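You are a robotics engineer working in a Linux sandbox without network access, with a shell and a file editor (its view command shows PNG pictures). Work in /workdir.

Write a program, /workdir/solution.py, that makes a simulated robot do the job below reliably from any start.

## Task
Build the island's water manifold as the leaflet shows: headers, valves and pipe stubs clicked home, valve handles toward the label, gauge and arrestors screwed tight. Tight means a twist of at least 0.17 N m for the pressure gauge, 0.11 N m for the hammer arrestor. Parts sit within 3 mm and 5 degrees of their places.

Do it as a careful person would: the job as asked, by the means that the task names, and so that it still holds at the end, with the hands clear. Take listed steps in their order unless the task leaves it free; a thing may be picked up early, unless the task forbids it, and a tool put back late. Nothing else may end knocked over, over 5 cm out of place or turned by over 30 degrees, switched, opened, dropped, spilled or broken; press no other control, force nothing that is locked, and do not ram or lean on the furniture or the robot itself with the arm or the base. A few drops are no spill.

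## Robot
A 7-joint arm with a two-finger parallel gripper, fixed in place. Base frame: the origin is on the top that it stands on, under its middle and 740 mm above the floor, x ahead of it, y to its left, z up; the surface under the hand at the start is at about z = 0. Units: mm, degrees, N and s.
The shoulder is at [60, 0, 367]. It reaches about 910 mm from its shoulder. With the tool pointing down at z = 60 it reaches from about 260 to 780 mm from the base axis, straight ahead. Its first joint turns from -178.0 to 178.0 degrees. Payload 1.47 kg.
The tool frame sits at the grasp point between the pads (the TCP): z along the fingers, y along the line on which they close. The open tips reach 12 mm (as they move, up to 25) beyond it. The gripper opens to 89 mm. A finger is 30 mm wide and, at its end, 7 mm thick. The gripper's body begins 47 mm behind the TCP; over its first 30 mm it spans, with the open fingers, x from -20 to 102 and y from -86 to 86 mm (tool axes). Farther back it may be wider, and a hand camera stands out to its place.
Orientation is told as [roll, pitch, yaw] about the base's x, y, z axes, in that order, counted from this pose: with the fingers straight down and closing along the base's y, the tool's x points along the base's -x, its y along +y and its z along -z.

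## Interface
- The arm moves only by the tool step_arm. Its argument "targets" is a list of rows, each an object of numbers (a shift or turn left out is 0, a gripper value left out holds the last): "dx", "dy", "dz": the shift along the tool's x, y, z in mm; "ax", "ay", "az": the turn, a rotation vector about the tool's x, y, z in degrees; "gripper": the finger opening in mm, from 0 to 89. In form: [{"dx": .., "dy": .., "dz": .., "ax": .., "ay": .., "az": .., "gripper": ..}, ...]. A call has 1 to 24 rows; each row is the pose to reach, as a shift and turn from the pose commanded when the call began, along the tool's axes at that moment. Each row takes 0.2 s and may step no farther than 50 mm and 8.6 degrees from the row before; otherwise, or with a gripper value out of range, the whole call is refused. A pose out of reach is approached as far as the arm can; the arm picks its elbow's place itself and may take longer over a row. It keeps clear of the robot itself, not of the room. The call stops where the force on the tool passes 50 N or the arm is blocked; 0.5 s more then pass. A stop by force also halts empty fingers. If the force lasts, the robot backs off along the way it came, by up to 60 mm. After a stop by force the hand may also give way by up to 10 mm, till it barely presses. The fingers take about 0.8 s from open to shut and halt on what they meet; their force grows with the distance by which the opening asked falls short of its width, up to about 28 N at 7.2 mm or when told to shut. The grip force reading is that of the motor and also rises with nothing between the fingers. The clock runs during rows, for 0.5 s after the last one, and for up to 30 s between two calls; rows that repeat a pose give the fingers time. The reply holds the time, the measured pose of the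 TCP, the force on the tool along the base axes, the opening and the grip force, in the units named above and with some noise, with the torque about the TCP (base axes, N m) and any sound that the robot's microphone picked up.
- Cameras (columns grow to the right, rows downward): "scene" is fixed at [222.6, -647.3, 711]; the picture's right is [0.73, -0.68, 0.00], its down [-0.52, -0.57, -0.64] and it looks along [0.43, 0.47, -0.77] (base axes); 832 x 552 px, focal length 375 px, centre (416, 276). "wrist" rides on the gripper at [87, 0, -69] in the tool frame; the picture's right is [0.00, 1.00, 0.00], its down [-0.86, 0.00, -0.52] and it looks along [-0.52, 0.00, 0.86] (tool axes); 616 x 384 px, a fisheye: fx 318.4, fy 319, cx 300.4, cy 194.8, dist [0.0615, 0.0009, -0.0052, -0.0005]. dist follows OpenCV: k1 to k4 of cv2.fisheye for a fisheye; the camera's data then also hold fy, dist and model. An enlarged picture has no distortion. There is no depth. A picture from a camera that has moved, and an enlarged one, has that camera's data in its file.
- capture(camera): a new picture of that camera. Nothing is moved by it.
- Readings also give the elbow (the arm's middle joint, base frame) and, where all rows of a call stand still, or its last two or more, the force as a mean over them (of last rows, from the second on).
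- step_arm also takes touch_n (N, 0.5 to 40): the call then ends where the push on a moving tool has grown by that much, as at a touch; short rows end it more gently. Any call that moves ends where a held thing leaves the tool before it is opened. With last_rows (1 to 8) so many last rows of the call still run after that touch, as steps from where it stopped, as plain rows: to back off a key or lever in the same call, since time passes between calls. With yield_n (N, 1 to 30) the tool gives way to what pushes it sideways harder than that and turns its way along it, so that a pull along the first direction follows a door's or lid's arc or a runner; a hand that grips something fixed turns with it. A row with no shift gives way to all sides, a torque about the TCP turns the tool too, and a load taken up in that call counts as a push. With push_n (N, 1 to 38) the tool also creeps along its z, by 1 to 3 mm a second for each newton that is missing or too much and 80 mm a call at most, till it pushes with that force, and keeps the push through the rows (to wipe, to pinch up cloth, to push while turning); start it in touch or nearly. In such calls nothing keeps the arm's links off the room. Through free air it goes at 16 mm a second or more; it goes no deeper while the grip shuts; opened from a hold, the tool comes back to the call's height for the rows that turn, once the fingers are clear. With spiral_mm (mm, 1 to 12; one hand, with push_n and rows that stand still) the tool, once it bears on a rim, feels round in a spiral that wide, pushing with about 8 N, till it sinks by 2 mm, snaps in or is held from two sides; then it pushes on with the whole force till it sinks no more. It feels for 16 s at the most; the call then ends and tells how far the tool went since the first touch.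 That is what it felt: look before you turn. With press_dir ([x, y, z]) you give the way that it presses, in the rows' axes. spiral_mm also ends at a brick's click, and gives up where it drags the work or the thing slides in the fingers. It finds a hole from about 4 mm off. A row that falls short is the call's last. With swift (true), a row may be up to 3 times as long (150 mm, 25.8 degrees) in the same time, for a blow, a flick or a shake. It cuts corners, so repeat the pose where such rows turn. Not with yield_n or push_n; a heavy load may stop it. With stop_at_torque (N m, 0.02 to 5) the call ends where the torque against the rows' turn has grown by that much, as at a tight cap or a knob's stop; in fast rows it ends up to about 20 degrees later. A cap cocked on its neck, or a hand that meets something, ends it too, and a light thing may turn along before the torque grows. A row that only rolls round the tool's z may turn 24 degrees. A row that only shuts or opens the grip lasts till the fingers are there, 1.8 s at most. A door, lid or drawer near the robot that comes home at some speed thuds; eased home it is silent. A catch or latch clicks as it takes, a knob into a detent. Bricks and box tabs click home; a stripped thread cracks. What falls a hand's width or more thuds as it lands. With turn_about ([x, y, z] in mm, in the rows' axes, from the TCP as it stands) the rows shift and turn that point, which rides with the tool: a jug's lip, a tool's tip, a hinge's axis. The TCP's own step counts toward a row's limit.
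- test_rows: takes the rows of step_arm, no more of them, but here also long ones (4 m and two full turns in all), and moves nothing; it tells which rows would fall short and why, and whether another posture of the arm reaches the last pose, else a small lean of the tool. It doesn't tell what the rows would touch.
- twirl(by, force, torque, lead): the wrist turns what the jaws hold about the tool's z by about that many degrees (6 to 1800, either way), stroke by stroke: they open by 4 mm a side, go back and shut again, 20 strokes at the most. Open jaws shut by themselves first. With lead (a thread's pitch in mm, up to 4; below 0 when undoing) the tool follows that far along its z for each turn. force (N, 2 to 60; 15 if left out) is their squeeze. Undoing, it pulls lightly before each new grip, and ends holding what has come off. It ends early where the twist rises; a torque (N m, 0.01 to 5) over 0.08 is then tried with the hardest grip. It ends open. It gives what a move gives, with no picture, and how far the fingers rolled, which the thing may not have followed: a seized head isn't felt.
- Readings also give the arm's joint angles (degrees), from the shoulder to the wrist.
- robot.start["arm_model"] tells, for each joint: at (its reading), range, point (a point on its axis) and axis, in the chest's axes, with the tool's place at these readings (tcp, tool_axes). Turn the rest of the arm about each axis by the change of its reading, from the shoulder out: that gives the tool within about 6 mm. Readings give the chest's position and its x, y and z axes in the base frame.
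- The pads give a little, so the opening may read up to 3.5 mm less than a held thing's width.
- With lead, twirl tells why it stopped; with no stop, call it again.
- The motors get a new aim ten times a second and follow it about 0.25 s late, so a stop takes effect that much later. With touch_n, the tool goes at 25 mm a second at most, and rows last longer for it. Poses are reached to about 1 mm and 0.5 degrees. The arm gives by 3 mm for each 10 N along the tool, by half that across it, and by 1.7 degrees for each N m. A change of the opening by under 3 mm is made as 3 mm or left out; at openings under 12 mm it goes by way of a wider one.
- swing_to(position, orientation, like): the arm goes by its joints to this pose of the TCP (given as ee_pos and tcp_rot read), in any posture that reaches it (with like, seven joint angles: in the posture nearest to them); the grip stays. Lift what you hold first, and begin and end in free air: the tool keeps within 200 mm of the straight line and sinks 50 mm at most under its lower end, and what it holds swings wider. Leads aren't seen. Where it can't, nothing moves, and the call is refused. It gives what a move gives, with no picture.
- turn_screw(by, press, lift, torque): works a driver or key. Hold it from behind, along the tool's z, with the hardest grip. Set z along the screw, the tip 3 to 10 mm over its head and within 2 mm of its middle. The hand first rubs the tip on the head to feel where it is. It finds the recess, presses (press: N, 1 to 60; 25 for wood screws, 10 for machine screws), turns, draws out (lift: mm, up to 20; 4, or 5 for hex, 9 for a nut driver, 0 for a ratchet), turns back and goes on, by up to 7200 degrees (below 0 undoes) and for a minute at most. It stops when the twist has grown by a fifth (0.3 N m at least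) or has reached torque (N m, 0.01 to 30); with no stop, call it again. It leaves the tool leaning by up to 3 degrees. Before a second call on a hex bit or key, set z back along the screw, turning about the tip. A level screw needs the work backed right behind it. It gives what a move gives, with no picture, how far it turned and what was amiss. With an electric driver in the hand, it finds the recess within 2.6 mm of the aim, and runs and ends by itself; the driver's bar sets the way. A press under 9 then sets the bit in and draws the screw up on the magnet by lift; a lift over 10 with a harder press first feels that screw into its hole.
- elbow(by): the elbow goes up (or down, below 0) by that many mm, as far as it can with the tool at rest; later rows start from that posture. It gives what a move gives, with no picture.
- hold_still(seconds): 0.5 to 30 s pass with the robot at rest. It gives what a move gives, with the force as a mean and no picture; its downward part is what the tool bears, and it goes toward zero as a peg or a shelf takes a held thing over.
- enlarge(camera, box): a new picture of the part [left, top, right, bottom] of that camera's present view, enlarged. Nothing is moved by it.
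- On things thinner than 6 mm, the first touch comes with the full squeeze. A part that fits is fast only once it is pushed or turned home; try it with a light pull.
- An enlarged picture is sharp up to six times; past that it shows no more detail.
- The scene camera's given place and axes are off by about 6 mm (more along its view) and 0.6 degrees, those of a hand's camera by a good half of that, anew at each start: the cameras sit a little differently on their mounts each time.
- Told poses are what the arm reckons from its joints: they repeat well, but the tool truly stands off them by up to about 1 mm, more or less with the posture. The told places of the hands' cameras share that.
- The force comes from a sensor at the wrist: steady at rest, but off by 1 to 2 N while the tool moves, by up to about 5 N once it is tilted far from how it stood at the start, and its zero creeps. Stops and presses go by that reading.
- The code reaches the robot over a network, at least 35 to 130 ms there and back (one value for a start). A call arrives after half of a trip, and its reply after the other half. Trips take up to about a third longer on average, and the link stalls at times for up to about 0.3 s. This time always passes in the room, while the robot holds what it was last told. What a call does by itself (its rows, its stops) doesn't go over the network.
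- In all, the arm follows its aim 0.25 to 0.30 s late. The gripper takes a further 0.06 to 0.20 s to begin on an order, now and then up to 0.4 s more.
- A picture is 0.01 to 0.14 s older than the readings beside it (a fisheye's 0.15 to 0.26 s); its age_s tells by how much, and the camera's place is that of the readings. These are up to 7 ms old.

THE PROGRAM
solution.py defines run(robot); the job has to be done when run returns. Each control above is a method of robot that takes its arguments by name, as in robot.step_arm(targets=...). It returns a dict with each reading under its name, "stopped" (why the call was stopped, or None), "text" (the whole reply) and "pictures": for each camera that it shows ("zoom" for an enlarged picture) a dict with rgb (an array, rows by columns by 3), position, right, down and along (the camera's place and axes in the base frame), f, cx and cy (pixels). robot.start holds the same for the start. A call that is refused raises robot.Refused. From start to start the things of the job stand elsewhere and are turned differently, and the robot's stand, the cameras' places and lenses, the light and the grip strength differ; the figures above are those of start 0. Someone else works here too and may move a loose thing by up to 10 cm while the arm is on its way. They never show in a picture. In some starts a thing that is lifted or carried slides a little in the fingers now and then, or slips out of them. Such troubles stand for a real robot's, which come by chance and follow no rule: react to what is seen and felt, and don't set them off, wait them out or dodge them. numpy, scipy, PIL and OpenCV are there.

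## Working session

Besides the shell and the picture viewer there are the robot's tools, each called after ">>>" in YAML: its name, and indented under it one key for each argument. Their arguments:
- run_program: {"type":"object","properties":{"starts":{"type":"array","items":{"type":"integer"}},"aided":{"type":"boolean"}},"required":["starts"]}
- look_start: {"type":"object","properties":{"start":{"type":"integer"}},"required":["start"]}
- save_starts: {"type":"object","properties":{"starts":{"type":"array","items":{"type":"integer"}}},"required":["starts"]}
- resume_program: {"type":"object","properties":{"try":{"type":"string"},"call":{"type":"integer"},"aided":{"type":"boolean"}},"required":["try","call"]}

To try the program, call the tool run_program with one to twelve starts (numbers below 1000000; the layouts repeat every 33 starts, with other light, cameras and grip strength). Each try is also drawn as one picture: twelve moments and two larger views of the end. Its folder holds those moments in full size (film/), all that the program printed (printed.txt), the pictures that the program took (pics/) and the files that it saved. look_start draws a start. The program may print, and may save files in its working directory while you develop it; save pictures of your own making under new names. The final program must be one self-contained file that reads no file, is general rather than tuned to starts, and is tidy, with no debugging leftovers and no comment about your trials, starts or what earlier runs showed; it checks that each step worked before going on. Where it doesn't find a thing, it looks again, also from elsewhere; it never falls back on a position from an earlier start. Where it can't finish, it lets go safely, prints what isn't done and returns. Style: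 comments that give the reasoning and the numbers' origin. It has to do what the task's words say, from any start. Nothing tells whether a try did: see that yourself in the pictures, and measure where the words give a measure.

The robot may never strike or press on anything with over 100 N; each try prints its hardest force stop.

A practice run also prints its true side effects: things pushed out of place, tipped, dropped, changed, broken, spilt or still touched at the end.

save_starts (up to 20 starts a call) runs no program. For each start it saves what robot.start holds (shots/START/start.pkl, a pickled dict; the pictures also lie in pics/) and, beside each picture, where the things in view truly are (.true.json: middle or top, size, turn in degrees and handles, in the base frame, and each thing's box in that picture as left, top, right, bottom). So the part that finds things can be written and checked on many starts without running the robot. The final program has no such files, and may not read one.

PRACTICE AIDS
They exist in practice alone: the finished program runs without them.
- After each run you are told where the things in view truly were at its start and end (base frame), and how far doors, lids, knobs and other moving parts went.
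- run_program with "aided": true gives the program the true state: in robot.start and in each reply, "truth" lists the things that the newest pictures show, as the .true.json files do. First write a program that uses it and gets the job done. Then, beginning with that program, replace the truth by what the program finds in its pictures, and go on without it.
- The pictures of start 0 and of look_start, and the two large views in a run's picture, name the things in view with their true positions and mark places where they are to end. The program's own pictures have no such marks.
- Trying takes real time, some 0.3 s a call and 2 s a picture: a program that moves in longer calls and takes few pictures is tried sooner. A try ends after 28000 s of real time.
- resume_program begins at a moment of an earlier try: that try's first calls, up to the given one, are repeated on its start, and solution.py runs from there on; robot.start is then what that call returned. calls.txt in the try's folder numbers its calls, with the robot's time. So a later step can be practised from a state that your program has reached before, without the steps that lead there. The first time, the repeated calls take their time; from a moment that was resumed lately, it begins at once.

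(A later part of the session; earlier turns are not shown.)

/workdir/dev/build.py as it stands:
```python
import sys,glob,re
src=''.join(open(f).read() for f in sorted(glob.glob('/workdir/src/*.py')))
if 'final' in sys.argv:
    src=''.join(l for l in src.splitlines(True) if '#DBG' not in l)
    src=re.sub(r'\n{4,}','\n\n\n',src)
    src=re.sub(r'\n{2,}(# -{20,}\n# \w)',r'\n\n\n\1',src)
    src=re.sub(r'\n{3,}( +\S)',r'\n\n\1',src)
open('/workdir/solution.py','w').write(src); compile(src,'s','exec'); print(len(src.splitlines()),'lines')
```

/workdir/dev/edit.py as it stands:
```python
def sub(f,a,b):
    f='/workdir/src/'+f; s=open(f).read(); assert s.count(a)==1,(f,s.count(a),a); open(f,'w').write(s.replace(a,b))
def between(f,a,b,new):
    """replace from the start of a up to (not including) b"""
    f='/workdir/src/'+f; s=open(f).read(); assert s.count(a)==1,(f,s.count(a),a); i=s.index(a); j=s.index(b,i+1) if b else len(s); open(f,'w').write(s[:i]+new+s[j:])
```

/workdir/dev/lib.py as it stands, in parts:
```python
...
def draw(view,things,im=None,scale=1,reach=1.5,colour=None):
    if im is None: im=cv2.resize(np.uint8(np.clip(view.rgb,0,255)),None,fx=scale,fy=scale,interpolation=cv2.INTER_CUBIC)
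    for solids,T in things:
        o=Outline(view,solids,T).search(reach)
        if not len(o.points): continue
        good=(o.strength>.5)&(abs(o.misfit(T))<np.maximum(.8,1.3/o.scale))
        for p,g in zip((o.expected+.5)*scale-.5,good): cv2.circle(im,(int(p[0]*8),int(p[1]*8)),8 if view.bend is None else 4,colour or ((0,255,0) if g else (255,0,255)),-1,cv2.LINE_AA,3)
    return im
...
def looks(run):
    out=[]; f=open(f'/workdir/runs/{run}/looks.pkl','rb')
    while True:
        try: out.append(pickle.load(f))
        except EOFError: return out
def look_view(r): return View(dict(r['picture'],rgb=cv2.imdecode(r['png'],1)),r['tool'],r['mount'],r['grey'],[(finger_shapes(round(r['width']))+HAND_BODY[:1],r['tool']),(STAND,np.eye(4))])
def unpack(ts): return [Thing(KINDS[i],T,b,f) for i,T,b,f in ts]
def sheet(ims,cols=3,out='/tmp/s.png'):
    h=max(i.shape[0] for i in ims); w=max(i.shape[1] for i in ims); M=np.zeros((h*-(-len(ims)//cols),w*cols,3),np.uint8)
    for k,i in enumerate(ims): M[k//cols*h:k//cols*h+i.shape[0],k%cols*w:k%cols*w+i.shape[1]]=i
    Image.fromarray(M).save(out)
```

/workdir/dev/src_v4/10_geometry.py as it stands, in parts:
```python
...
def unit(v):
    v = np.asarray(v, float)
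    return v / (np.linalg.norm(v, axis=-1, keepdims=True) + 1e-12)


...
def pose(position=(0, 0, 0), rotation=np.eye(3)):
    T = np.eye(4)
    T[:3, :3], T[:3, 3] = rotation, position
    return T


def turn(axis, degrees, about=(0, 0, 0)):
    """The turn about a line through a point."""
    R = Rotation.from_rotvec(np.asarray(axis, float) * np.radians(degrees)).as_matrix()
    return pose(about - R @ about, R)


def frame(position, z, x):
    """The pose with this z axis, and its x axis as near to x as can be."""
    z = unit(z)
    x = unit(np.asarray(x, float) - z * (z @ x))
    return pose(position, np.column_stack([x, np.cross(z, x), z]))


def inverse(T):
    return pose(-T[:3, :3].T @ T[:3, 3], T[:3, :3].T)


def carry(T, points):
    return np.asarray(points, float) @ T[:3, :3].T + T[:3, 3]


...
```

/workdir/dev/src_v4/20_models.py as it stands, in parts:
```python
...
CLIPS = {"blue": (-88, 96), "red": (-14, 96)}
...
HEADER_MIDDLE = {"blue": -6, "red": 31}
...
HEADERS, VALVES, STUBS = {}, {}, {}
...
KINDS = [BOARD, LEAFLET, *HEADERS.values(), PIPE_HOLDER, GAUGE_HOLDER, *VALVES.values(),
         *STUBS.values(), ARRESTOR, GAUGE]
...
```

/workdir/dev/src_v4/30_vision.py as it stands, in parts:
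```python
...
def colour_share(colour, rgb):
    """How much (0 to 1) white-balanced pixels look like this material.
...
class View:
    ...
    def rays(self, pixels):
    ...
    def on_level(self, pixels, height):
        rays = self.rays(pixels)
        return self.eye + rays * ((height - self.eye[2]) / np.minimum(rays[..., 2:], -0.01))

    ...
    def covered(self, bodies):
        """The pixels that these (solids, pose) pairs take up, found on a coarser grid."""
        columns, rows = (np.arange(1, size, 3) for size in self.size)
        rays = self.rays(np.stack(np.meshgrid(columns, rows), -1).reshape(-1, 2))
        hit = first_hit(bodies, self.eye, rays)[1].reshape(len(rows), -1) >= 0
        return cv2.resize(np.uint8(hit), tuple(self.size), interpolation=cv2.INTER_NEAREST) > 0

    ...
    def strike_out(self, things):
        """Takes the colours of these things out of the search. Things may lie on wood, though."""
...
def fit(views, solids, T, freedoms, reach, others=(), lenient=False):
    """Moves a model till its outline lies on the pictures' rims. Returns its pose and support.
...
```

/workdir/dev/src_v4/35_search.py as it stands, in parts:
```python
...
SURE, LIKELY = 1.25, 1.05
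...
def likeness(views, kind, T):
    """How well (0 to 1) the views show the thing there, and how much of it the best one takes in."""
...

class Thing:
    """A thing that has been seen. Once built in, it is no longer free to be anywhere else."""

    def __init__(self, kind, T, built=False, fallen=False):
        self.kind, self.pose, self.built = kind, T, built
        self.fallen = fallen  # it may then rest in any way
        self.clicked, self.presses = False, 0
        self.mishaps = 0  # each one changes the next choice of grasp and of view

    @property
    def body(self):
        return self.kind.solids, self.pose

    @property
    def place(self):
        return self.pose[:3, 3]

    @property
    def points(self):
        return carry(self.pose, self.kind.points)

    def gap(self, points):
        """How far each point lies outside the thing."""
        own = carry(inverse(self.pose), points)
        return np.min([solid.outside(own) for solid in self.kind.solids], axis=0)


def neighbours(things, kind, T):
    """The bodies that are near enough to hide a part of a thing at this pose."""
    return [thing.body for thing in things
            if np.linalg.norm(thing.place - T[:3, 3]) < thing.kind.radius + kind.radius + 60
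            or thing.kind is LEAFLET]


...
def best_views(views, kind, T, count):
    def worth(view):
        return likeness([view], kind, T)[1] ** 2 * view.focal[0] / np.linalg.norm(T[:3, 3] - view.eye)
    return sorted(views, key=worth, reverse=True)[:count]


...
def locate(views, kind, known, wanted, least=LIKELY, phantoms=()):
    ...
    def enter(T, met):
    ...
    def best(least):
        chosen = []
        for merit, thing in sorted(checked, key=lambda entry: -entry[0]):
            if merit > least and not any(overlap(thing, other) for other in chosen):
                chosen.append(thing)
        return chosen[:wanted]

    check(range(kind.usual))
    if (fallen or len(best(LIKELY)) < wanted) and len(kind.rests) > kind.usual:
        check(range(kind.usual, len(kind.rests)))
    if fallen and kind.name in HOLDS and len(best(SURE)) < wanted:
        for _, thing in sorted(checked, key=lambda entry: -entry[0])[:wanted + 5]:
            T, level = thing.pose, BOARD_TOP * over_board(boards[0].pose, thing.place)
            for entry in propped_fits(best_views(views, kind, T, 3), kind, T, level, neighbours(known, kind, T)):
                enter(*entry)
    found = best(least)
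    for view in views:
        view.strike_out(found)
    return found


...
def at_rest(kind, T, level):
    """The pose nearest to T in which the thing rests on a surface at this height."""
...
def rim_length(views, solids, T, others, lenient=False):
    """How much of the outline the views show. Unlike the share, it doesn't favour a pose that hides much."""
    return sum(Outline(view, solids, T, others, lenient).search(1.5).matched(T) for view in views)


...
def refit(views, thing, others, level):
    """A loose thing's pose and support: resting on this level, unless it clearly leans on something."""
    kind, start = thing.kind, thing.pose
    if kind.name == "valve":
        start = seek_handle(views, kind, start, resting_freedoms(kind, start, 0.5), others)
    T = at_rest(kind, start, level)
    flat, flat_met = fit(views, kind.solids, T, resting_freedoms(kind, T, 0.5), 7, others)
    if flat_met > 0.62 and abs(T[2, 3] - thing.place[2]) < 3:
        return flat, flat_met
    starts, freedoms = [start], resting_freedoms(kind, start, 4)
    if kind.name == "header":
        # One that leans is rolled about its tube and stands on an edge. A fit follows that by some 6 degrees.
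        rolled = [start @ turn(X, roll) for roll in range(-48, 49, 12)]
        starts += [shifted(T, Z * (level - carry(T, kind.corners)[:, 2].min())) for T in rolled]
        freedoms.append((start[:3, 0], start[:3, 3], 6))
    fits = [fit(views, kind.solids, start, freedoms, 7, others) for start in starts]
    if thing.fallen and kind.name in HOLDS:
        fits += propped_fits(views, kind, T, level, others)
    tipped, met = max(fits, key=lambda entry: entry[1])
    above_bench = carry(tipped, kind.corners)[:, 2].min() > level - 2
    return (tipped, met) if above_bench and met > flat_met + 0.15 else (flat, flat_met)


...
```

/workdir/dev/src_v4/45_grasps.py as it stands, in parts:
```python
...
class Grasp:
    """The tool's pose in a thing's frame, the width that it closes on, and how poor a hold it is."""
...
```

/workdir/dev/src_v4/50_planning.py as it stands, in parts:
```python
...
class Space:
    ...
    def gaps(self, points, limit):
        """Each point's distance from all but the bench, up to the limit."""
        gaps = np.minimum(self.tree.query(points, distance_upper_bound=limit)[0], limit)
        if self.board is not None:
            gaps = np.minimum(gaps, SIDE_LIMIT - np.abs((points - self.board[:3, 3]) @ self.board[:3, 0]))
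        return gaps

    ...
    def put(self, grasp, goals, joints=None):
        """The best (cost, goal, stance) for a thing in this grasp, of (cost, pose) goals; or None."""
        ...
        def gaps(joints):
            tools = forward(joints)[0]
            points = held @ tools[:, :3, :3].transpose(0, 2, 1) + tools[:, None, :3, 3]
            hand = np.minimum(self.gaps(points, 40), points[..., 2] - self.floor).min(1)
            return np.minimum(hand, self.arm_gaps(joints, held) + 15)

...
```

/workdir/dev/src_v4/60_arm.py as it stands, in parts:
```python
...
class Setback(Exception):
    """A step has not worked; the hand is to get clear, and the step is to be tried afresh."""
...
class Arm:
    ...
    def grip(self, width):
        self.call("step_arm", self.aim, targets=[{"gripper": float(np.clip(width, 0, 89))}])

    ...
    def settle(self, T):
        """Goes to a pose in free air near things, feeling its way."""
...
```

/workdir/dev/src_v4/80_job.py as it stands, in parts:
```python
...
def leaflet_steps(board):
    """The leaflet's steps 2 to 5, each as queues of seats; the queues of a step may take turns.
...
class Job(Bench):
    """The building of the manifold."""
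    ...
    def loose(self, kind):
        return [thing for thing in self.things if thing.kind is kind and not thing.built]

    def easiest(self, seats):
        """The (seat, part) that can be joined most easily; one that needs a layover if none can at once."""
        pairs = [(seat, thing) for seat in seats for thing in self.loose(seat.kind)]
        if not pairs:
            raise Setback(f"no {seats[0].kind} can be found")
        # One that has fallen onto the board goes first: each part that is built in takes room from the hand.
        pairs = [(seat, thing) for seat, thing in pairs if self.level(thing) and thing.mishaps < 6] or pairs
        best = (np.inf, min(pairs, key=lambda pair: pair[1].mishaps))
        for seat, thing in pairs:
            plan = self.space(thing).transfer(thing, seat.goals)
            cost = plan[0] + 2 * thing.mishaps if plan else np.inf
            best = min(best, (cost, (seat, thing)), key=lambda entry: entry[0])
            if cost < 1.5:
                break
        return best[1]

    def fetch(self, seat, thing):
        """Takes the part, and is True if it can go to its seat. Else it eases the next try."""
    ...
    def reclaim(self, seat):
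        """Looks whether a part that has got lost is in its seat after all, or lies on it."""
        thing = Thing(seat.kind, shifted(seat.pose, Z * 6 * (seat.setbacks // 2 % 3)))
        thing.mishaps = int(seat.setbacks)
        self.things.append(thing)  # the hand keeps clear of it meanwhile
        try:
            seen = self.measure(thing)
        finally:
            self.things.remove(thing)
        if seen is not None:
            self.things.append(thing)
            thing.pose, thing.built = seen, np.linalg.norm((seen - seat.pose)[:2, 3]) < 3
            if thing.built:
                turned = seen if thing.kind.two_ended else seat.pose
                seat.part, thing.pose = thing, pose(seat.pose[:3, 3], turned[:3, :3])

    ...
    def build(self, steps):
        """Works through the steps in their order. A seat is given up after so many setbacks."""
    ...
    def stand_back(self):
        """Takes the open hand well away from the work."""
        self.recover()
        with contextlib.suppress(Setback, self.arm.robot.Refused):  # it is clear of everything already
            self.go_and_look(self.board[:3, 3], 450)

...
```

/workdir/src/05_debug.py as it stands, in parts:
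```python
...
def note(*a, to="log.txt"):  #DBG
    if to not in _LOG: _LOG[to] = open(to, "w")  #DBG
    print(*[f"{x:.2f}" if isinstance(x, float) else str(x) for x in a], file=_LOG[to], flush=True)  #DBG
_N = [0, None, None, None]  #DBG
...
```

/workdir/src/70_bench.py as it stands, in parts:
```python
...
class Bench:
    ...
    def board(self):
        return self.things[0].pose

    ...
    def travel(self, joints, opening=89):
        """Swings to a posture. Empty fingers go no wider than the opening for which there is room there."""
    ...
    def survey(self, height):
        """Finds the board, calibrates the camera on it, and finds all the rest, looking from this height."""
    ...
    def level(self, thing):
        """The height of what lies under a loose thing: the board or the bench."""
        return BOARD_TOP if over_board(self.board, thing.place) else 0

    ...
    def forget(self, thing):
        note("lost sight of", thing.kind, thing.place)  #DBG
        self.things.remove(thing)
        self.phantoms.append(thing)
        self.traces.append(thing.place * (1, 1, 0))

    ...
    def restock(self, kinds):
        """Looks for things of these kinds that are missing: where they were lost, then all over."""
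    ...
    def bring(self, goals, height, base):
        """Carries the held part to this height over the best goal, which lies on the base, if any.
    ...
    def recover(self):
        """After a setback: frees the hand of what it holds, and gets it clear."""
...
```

View /tmp/s.png

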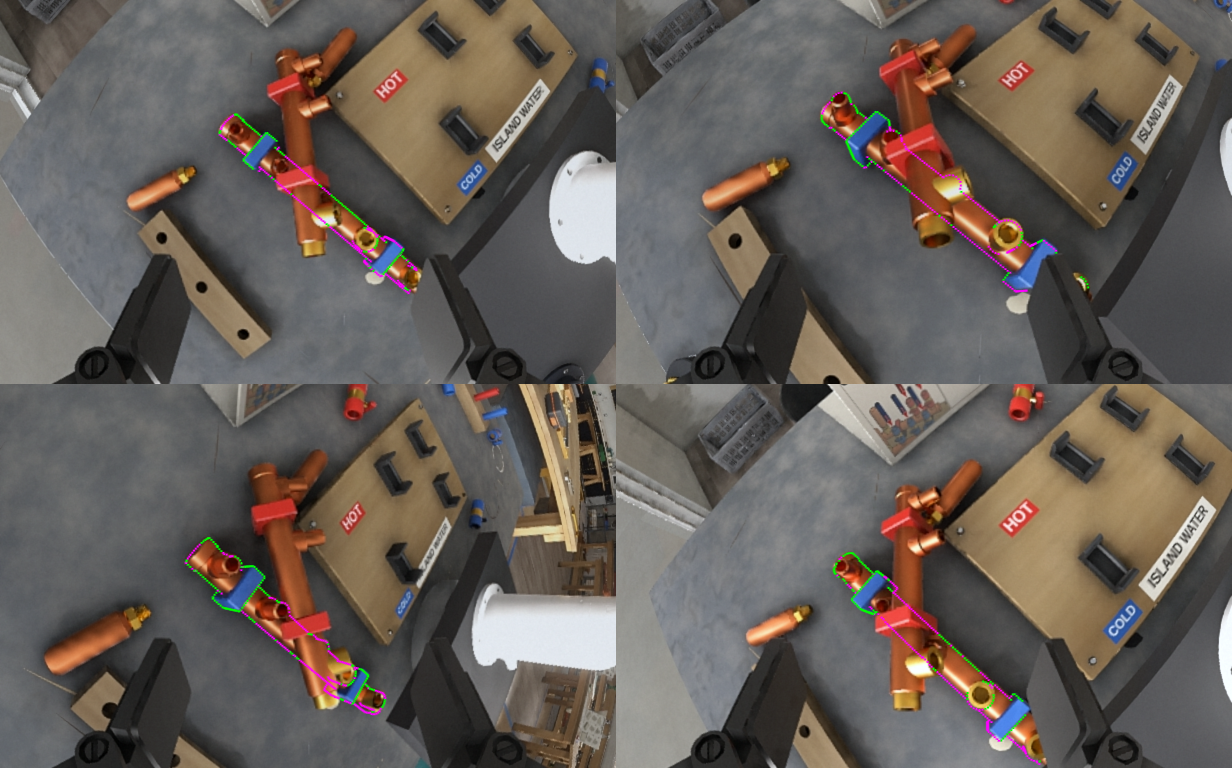

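```bash
cd /workdir && cat > /tmp/e.py <<'E'
from edit import *
sub('35_search.py','''class Thing:
    """A thing that has been seen.''','''def stray_patches(views, colour, known):
    """The places of patches of this colour that belong to no known thing, each from where two lines of sight cross."""
    explained = [([solid for solid in thing.kind.solids if solid.colour == colour], thing.pose) for thing in known]
    sights, crossings, places = [], [], []
    for view in views:
        stray = np.uint8((colour_share(colour, view.smooth) > 0.5) & ~view.covered(explained))
        _, _, stats, middles = cv2.connectedComponentsWithStats(cv2.morphologyEx(stray, cv2.MORPH_OPEN, np.ones((4, 4))))
        sizes = np.linalg.norm(view.on_level(middles, 0) - view.eye, axis=1) / view.focal[0]  # of a pixel
        areas = stats[:, cv2.CC_STAT_AREA] * sizes ** 2
        # A collar shows 600 square mm from above, and up to three times that from aslant and close by.
        sights += [(view.eye, ray) for ray in view.rays(middles[(areas > 200) & (areas < 3000)])]
    for (eye, ray), (other_eye, other_ray) in itertools.combinations(sights, 2):
        spread = np.linalg.norm(np.cross(ray, other_ray))
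        depths = np.linalg.lstsq(np.column_stack([ray, -other_ray]), other_eye - eye, rcond=None)[0]
        here, there = eye + ray * depths[0], other_eye + other_ray * depths[1]
        # A patch's middle is good to some 5 mm, which at 8 degrees between the lines is 35 mm of depth.
        if spread > 0.14 and np.linalg.norm(here - there) < 12 and -20 < here[2] < 150:
            crossings.append(((np.linalg.norm(here - there) + 5) / spread, (here + there) / 2))
    for _, place in sorted(crossings, key=lambda entry: entry[0]):
        if all(np.linalg.norm(place - old) > 40 for old in places):
            places.append(place)
    return places


def collar_fits(views, kind, known):
    """(pose, support) pairs for a header that lies across other things: its two collars give its axis."""
    first, last = np.array(CLIPS[kind.colour]) - HEADER_MIDDLE[kind.colour]
    for one, other in itertools.permutations(stray_patches(views, kind.colour, known), 2):
        if abs(np.linalg.norm(other - one) - (last - first)) > 20:
            continue
        middle, along = (one + other) / 2, unit(other - one)
        T = frame(middle, Z - along * along[2], along) @ pose(-X * (first + last) / 2)
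        seeing, others = best_views(views, kind, T, 3), neighbours(known, kind, T)
        swaying = [(axis, point, 10) for axis in T[:3, 1:3].T for point in (None, middle)]
        note("  collars", kind, one, other)  #DBG
        T = fit(seeing, kind.solids[:1], T, swaying, 12, others)[0]  # the bare tube looks the same at any roll
        rolled = sorted((T @ turn(X, roll) for roll in range(0, 360, 10)),
                        key=lambda start: -rim_length(seeing, kind.solids, start, others))
        for start in rolled[:4]:
            yield fit(seeing, kind.solids, start, swaying + [(along, None, 10), (along, middle, 10)], 7, others)


class Thing:
    """A thing that has been seen.''')
sub('35_search.py','''    found = best(least)
''','''    if kind.name == "header" and not best(SURE):
        for entry in collar_fits(views, kind, known):
            enter(*entry)
    found = best(least)
''')
E
dev/py /tmp/e.py; cat > /tmp/a.py <<'E'
from lib import *
import lib,time
lib.note=lambda *a,**k: None
L=looks('073_start832261'); K=HEADERS['red']; ims=[]
for i in range(len(L)-1):
    V=[look_view(r) for r in L[i:i+2]]; th=unpack(L[i]['things'])
    for v in V: v.strike_out(th)
    t=time.time(); P=stray_patches(V,'red',th); F=sorted(collar_fits(V,K,th),key=lambda e:-e[1])
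    print(i,round(time.time()-t,1),[p.round() for p in P],[(round(m,2),round(likeness(V,K,T)[0],2)) for T,m in F],F and (F[0][0][:3,3],F[0][0][:3,0],F[0][0][:3,2]))
    if F: ims.append(draw(V[1],[(K.solids,F[0][0])]))
sheet(ims[:4],2)
E
dev/py /tmp/a.py | sed 's/np.float64//g; s/array//g'
```

```text
0 3.3 [([310., 207.,  71.]), ([394., 146.,  38.])] [((0.81), (0.64)), ((0.81), (0.63)), ((0.81), (0.64)), ((0.81), (0.64)), ((0.64), (0.6)), ((0.64), (0.6)), ((0.64), (0.6)), ((0.64), (0.6))] (([340.7, 180.1,  48.3]), ([ 0.8, -0.6, -0.3]), ([-0.4, -0.8,  0.4]))
1 3.7 [([309., 207.,  71.]), ([392., 145.,  38.])] [((0.77), (0.63)), ((0.77), (0.63)), ((0.77), (0.63)), ((0.71), (0.55)), ((0.6), (0.59)), ((0.6), (0.59)), ((0.5), (0.39)), ((0.49), (0.39))] (([340. , 180.7,  49.9]), ([ 0.8, -0.6, -0.3]), ([-0.4, -0.8,  0.4]))
2 7.5 [([308., 207.,  72.]), ([326., 189., 140.]), ([392., 145.,  39.])] [((0.79), (0.47)), ((0.79), (0.47)), ((0.79), (0.47)), ((0.66), (0.57)), ((0.61), (0.68)), ((0.61), (0.68)), ((0.5), (0.32)), ((0.5), (0.32)), ((0.26), (0.2)), ((0.26), (0.25)), ((0.25), (0.29)), ((0.25), (0.19)), ((0.23), (0.16)), ((0.22), (0.26)), ((0.21), (0.18)), ((0.21), (0.2))] (([339.7, 181. ,  48.3]), ([ 0.8, -0.6, -0.3]), ([-0.4, -0.8,  0.4]))
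3 3.8 [([310., 208.,  71.]), ([394., 147.,  38.])] [((0.8), (0.49)), ((0.8), (0.49)), ((0.8), (0.49)), ((0.8), (0.49)), ((0.59), (0.66)), ((0.58), (0.66)), ((0.48), (0.32)), ((0.48), (0.32))] (([339.9, 180.8,  48.7]), ([ 0.8, -0.6, -0.3]), ([-0.5, -0.8,  0.4]))
4 3.6 [([308., 206.,  67.]), ([394., 145.,  36.])] [((0.82), (0.59)), ((0.82), (0.59)), ((0.82), (0.59)), ((0.71), (0.57)), ((0.6), (0.65)), ((0.6), (0.65)), ((0.51), (0.36)), ((0.51), (0.36))] (([340.2, 180.5,  48.8]), ([ 0.8, -0.6, -0.3]), ([-0.5, -0.8,  0.4]))
5 3.2 [([307., 204.,  72.]), ([391., 143.,  41.])] [((0.81), (0.64)), ((0.81), (0.65)), ((0.8), (0.64)), ((0.68), (0.63)), ((0.6), (0.69)), ((0.6), (0.68)), ((0.6), (0.68)), ((0.6), (0.69))] (([340.3, 180.3,  48.4]), ([ 0.8, -0.6, -0.3]), ([-0.4, -0.8,  0.4]))
6 3.4 [([307., 206.,  66.]), ([392., 143.,  33.])] [((0.77), (0.59)), ((0.77), (0.59)), ((0.77), (0.59)), ((0.77), (0.59)), ((0.6), (0.69)), ((0.6), (0.69)), ((0.55), (0.37)), ((0.46), (0.4))] (([340.1, 180.6,  47.4]), ([ 0.8, -0.6, -0.3]), ([-0.4, -0.8,  0.4]))
7 0.1 [([311., 207.,  73.])] [] []
8 0.1 [([313., 207.,  72.])] [] []
9 0.1 [] [] []
10 0.1 [] [] []
11 0.1 [] [] []
12 0.1 [] [] []
```

View /tmp/s.png

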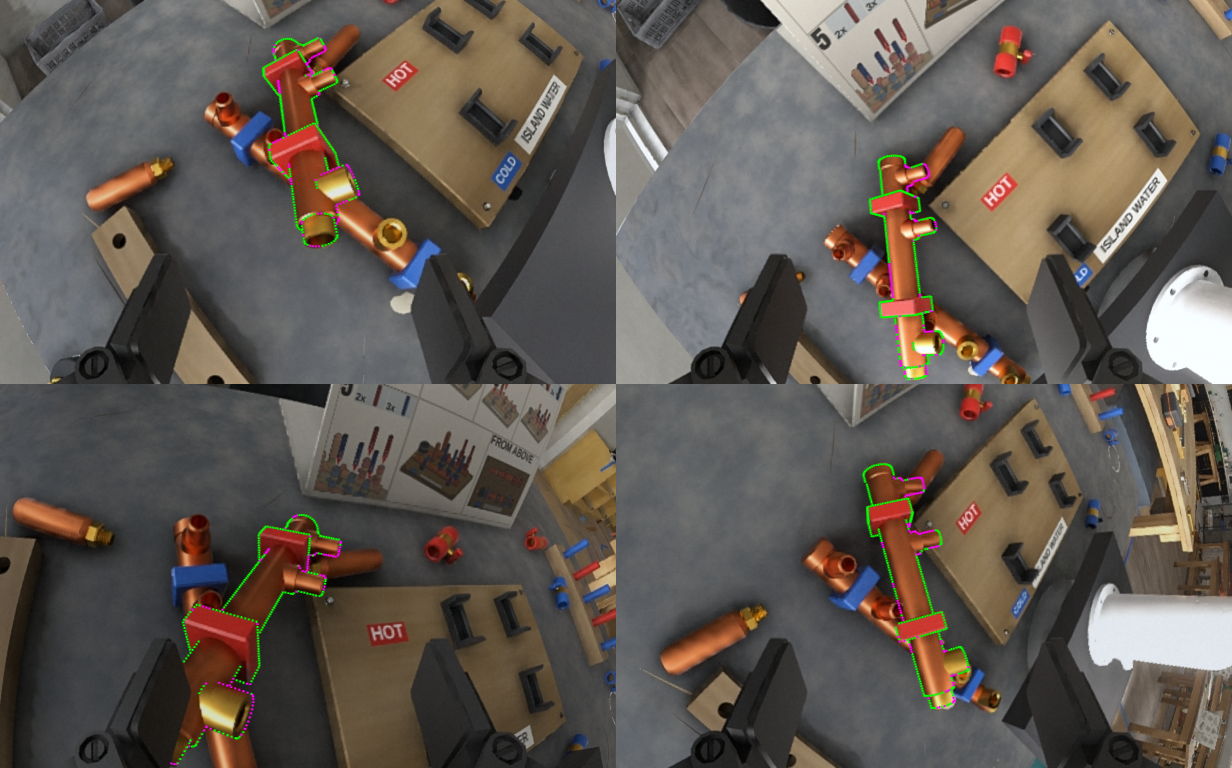

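```bash
cd /workdir && cat dev/RESUME_last.txt | tail -22; cat > /tmp/e.py <<'E'
from edit import *
between('35_search.py','def collar_fits(','class Thing:','''def collar_fits(views, kind, known):
    """(pose, support) pairs for a header in any pose, as when it lies across other things: its collars give its axis."""
    first, last = np.array(CLIPS[kind.colour]) - HEADER_MIDDLE[kind.colour]
    for one, other in itertools.permutations(stray_patches(views, kind.colour, known), 2):
        if abs(np.linalg.norm(other - one) - (last - first)) > 20:
            continue
        middle, along = (one + other) / 2, unit(other - one)
        T = frame(middle, Z - along * along[2], along) @ pose(-X * (first + last) / 2)
        seeing, others = best_views(views, kind, T, 3), neighbours(known, kind, T)
        swaying = [(axis, point, 10) for axis in T[:3, 1:3].T for point in (None, middle)]
        note("  collars", kind, one, other)  #DBG
        T = fit(seeing, kind.solids[:1], T, swaying, 12, others)[0]  # the bare tube looks the same at any roll
        rolled = sorted((T @ turn(X, roll) for roll in range(0, 360, 10)),
                        key=lambda start: -rim_length(seeing, kind.solids, start, others))
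        for start in rolled[:4]:
            yield fit(seeing, kind.solids, start, swaying + [(along, None, 10), (along, middle, 10)], 7, others)


''')
sub('35_search.py','''    if kind.name == "header" and not best(SURE):
        for entry in collar_fits(views, kind, known):
            enter(*entry)
''','''    if kind.name == "header" and (fallen or not best(LIKELY)):
        # Where it lies over known things its colours are struck out, so the support stands in for the likeness.
        checked += [(2 * met, Thing(kind, T, fallen=True)) for T, met in collar_fits(views, kind, known)]
        note("  merits", sorted((round(m, 2) for m, _ in checked), reverse=True)[:8])  #DBG
''')
sub('35_search.py','''    above_bench = carry(tipped, kind.corners)[:, 2].min() > level - 2
''','''    # One that has fallen may hang over the board's edge.
    above_bench = carry(tipped, kind.corners)[:, 2].min() > (-4 if thing.fallen else level - 2)
''')
sub('80_job.py','''        # One that has fallen onto the board goes first: each part that is built in takes room from the hand.
        pairs = [(seat, thing) for seat, thing in pairs if self.level(thing) and thing.mishaps < 6] or pairs
''','''        # One that has fallen onto something goes first: it may pin another down, and on the board
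        # each part that is built in takes room from the hand.
        pairs = [(seat, thing) for seat, thing in pairs if thing.raised and thing.mishaps < 6] or pairs
''')
sub('80_job.py','''Z * 6 * (seat.setbacks // 2 % 3)))''','''Z * 6 * (seat.setbacks // 2 % 3)), fallen=True)''')
sub('35_search.py','''    def gap(self, points):
        """How far each point lies outside the thing."""''','''    @property
    def raised(self):
        """Whether its middle is higher than it would be, turned about like this, on the bare bench."""
        return self.place[2] > at_rest(self.kind, self.pose, 0)[2, 3] + 5

    def gap(self, points):
        """How far each point lies outside the thing."""''')
E
dev/py /tmp/e.py
cat > dev/resume_pile.txt <<'E'
/workdir/runs/060_start144477/state_survey.pkl
job = Job(arm.robot); arm = job.arm
job.survey(520)
steps = leaflet_steps(job.things[0]); rng = np.random.default_rng(int(abs(job.board[1, 3]) * 100))
for t in job.things:
    if t.kind.name == "header" and t.raised: job.forget(t)
def attempt(f, *a):
    for k in range(5):
        try: return f(*a) or True
        except (Setback, arm.robot.Refused) as e:
            note("SETBACK", f.__name__, e, "t", _N[0]); job.recover()
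            for t in job.things: t.mishaps += t.fallen and t.kind is a[0]
def take(kind):
    job.restock(KINDS if job.traces else [kind])
    if not job.loose(kind): raise Setback("not found")
    t = job.loose(kind)[0]; seat = [q[0] for q in steps[0] if q[0].kind is kind][0]
    note("FOUND", kind, t.place, "x", t.pose[:3, 0].round(2).tolist(), "z", t.pose[:3, 2].round(2).tolist(), "raised", t.raised, "t", _N[0])
    for k in range(4):
        if job.fetch(seat, t): break
    else: raise Setback("not fetched")
    job.bring(seat.goals, 56, seat.bearer); note("OVER SEAT", kind, "t", _N[0])
def drop(kind, name):
    t = job.held; targets = [o for o in job.others(t) if o.kind.name == name]
    for k in range(30):
        o = targets[rng.integers(len(targets))]; p = o.points[rng.integers(len(o.points))]; p = (p + o.place) / 2 if name != "board" else p
        T = pose((p[0], p[1], o.points[:, 2].max() + 60)) @ turn(Z, rng.uniform(0, 360)) @ turn(X, rng.uniform(-35, 35)) @ pose(X * rng.uniform(-45, 45))
        space = job.space(); put = space.put(Grasp(inverse(job.hold), 28, 0), [(0, T)], arm.joints)
        if put and space.gaps(carry(T, kind.points), 20).min() >= 20:
            job.travel(put[2].joints); arm.settle(put[2].tool); note("STAGED DROP", kind, "on", name, T[:3, 3], "t", _N[0])
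            arm.grip(50); arm.grip(0); job.recover(); return
    raise Setback("no drop")
for colour, name in (("red", "gauge holder"), ("red", "board"), ("red", "header"), ("red", "board")):
    if attempt(take, HEADERS[colour]):
        try: drop(HEADERS[colour], name)
        except (Setback, arm.robot.Refused) as e: note("SETBACK staging", e); job.recover()
job.build(steps[:1]); job.stand_back()
print([(str(q[0].kind), q[0].done, q[0].setbacks) for q in steps[0]])
E
cp dev/resume_pile.txt RESUME; python3 dev/build.py
```

```text
    near = [t for t in job.loose(kind) if np.abs(carry(inverse(job.board), t.place)[:2] / (260, 190)).max() < 1 and t.fallen]
    if not near: raise Setback("not found")
    t = near[0]; job.inspect(t)
    truth = arm.robot.capture(camera="wrist").get("truth") or []
    note("FOUND", kind, t.place, t.pose[:3, 2], [x["centre"] for x in truth if kind.name in x["name"] and np.linalg.norm(x["centre"] - t.place) < 60], "t", _N[0])
    job.move_aside(t); t.fallen = False
    note("CLEARED", kind, "t", _N[0])
def stage(kind, x, y, yaw, up, tip):
    t = min(job.loose(kind), key=lambda t: np.linalg.norm(t.place - job.board[:3, 3]))
    view = job.inspect(t)
    goals = [(0, job.board @ pose((x, y, up)) @ turn(Z, yaw + d) @ kind.resting(tip) @ (turn(Z, s) if kind.round else np.eye(4))) for d in (0, 180) for s in ([0] if not kind.round else range(0, 360, 45))]
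    plan = job.space(t).transfer(t, goals)
    if not plan: raise Setback("no plan to stage")
    job.pick(t, plan[1], plan[2], view)
    _, stance, T = job.bring(goals, 35, None)
    arm.move(T, 3, touch_n=4); job.let_go(stance); job.forget(t)
    note("STAGED", kind, t.place, "t", _N[0])
attempt(clear, GAUGE)
for a in [(ARRESTOR, -140, 128, 10, 4, LYING), (VALVES["red"], -140, 121, 0, 4, LYING), (STUBS["blue"], -140, 124, 20, 4, LYING),
          (GAUGE, -140, 122, 0, 25, UPRIGHT), (VALVES["red"], 192, 10, 70, 10, LYING), (GAUGE, -140, 120, 0, 10, LYING)]:
    if attempt(stage, *a): attempt(clear, a[0])
job.stand_back()
2878 lines
```

>>> resume_program:
  try: "072_start832261"
  call: 79

```text
start 832261: the program ran to its end; ended at 1574 s after 727 calls; force stops 0; side effects: none; picture: runs/074_start832261/film.png
truly, at the start (base frame, mm): cold header middle [264.0, 206.0, 31.0], turned 5.0 degrees; hot header middle [281.0, 291.0, 31.0], turned -5.0 degrees; hammer arrestor middle [425.0, 334.0, 13.0], turned -109.0 degrees; hammer arrestor middle [396.0, 95.0, 13.0], turned 77.0 degrees; pressure gauge middle [315.0, 505.0, 26.0], turned -64.0 degrees; blue valve middle [136.0, -546.0, 13.0], turned -15.0 degrees; blue valve middle [350.0, -398.0, 13.0], turned -126.0 degrees; blue valve middle [86.0, -259.0, 13.0], turned 20.0 degrees; red valve middle [419.0, -90.0, 13.0], turned 31.0 degrees; red valve middle [460.0, -393.0, 13.0], turned -175.0 degrees; blue pipe stub middle [220.0, -475.0, 48.0], turned -90.0 degrees; blue pipe stub middle [320.0, -475.0, 48.0], turned -90.0 degrees; blue pipe stub middle [420.0, -475.0, 48.0], turned -90.0 degrees; red pipe stub middle [270.0, -475.0, 48.0], turned -90.0 degrees; red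 pipe stub middle [370.0, -475.0, 48.0], turned -90.0 degrees; pipe holder middle [320.0, -475.0, 15.0], turned -90.0 degrees
truly, at the end (base frame, mm): cold header middle [215.0, -54.0, 52.0], turned -90.0 degrees; hot header middle [315.0, -90.0, 52.0], turned -90.0 degrees; hammer arrestor middle [425.0, 334.0, 13.0], turned -109.0 degrees; hammer arrestor middle [390.0, 79.0, 12.0], turned 8.0 degrees; pressure gauge middle [315.0, 505.0, 26.0], turned -64.0 degrees; blue valve middle [136.0, -546.0, 13.0], turned -15.0 degrees; blue valve middle [350.0, -398.0, 13.0], turned -126.0 degrees; blue valve middle [70.0, -273.0, 13.0], turned 44.0 degrees; red valve middle [419.0, -90.0, 13.0], turned 31.0 degrees; red valve middle [460.0, -393.0, 13.0], turned -175.0 degrees; blue pipe stub middle [220.0, -475.0, 48.0], turned -90.0 degrees; blue pipe stub middle [320.0, -475.0, 48.0], turned -90.0 degrees; blue pipe stub middle [420.0, -475.0, 48.0], turned -90.0 degrees; red pipe stub middle [270.0, -475.0, 48.0], turned -90.0 degrees; red pipe stub middle [370.0, -475.0, 48.0], turned -90.0 degrees; manifold leaflet middle [577.0, -112.0, 133.0], turned -90.0 degrees
truly, parts that move: patio door slides from 0 (shut) to 1212 (open) mm: 0 at the start, 0 to 0 on the way, 0 at the end; battery charger battery release key turns from 0 (shut) to 12 (open) degrees: -0 at the start, -0 to -0 on the way, -0 at the end
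[('blue header', True, 2.5), ('red header', True, 1.0)]
```

```bash
cd /workdir; grep -n "STAGED\|SETBACK\|Trace\|END\|FOUND\|OVER SEAT\|merits\|  !" runs/074_start832261/log.txt | sed 's/np.float64//g' | cut -c1-200
```

```text
49:  merits [(1.52), (1.51), (1.51), (1.48), (1.1), (1.08), (0.98), (0.98)]
102:  merits [(0.96), (0.73), (0.57), (0.54), (0.51), (0.51), (0.43), (0.38)]
122:  merits [(1.46), (1.46), (1.45), (1.37), (1.2), (1.2), (1.19), (0.81)]
144:FOUND red header [339.5 180.6  47.7] x [0.76, -0.58, -0.28] z [-0.44, -0.79, 0.43] raised True t 269.70
150:OVER SEAT red header t 318.80
152:STAGED DROP red header on gauge holder [257.1 347.3  84. ] t 336.80
160:  merits [(0.73), (0.62), (0.56), (0.45), (0.44), (0.38)]
177:  merits [(1.56), (1.55), (1.55), (1.55), (1.23), (1.22), (1.09), (1.01)]
179:FOUND red header [242.5 349.7  37.1] x [-0.89, -0.42, -0.19] z [-0.42, 0.91, -0.01] raised True t 357.20
185:   ! 439.60 step_arm {'touch_n': 4} {'stopped': 'stopped in row 11: the force on the tool changed by as much as was asked; the commanded po'}
192:OVER SEAT red header t 488.50
193:STAGED DROP red header on board [ 256.4 -185.5  102.1] t 493.90
201:  merits [(1.82), (1.32), (1.31), (0.98), (0.98), (0.98)]
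203:FOUND red header [ 130.7 -275.6   19.8] x [0.69, -0.73, -0.0] z [0.73, 0.69, -0.0] raised False t 506.80
209:   ! 587.20 step_arm {'touch_n': 4} {'stopped': 'stopped in row 11: the force on the tool changed by as much as was asked; the commanded po'}
216:OVER SEAT red header t 629.50
217:STAGED DROP red header on header [246.5 207.8 122. ] t 638.40
233:  merits [(1.09), (0.81), (0.73), (0.71), (0.62), (0.53), (0.51), (0.5)]
235:FOUND red header [243.9 211.   41. ] x [0.03, 1.0, -0.0] z [-0.0, -0.0, -1.0] raised False t 652.70
242:   ! 738.60 step_arm {'touch_n': 4} {'stopped': 'stopped in row 11: the force on the tool changed by as much as was asked; the commanded po'}
245:SETBACK take something is no longer where it was t 755.60
246:  merits []
248:  merits []
256:  merits [(1.25), (1.19), (1.03), (1.01), (0.94), (0.7)]
258:FOUND red header [ 12.7 394.3  19.7] x [-0.43, 0.9, -0.01] z [-0.9, -0.43, -0.0] raised False t 768.30
265:   ! 854.50 step_arm {'touch_n': 4} {'stopped': 'stopped in row 11: the force on the tool changed by as much as was asked; the commanded po'}
272:OVER SEAT red header t 901.50
273:STAGED DROP red header on board [ 308.5 -127.   102.1] t 911.90
281:  merits [(1.49), (1.1), (1.01), (0.94), (0.91), (0.68)]
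293:   ! 1066.00 step_arm {'touch_n': 20} {'stopped': 'stopped in row 6: the held thing left the tool; the commanded pose is now the measured one'}
294:SETBACK blue header the part slipped out of the fingers t 1066.00
302:  merits [(1.71), (1.14), (1.08), (1.03), (0.66), (0.46)]
307:   ! 1125.10 step_arm  {'stopped': 'stopped in row 3: the held thing left the tool; the commanded pose is now the measured one'}
308:SETBACK blue header the part slipped out of the fingers t 1125.10
319:  merits [(1.72), (1.13), (1.07), (0.91), (0.86), (0.85)]
326:   ! 1249.10 step_arm {'touch_n': 4} {'stopped': 'stopped in row 11: the force on the tool changed by as much as was asked; the commanded po'}
335:   ! 1373.20 step_arm {'touch_n': 4} {'stopped': 'stopped in row 19: the force on the tool changed by as much as was asked; the commanded po'}
337:   ! 1377.50 step_arm  {'heard': 'snap'}
347:   ! 1484.70 step_arm {'touch_n': 4} {'stopped': 'stopped in row 11: the force on the tool changed by as much as was asked; the commanded po'}
355:   ! 1554.20 step_arm  {'heard': 'snap'}
360:END t 1574.10 cpu 648.55 MB 527
```

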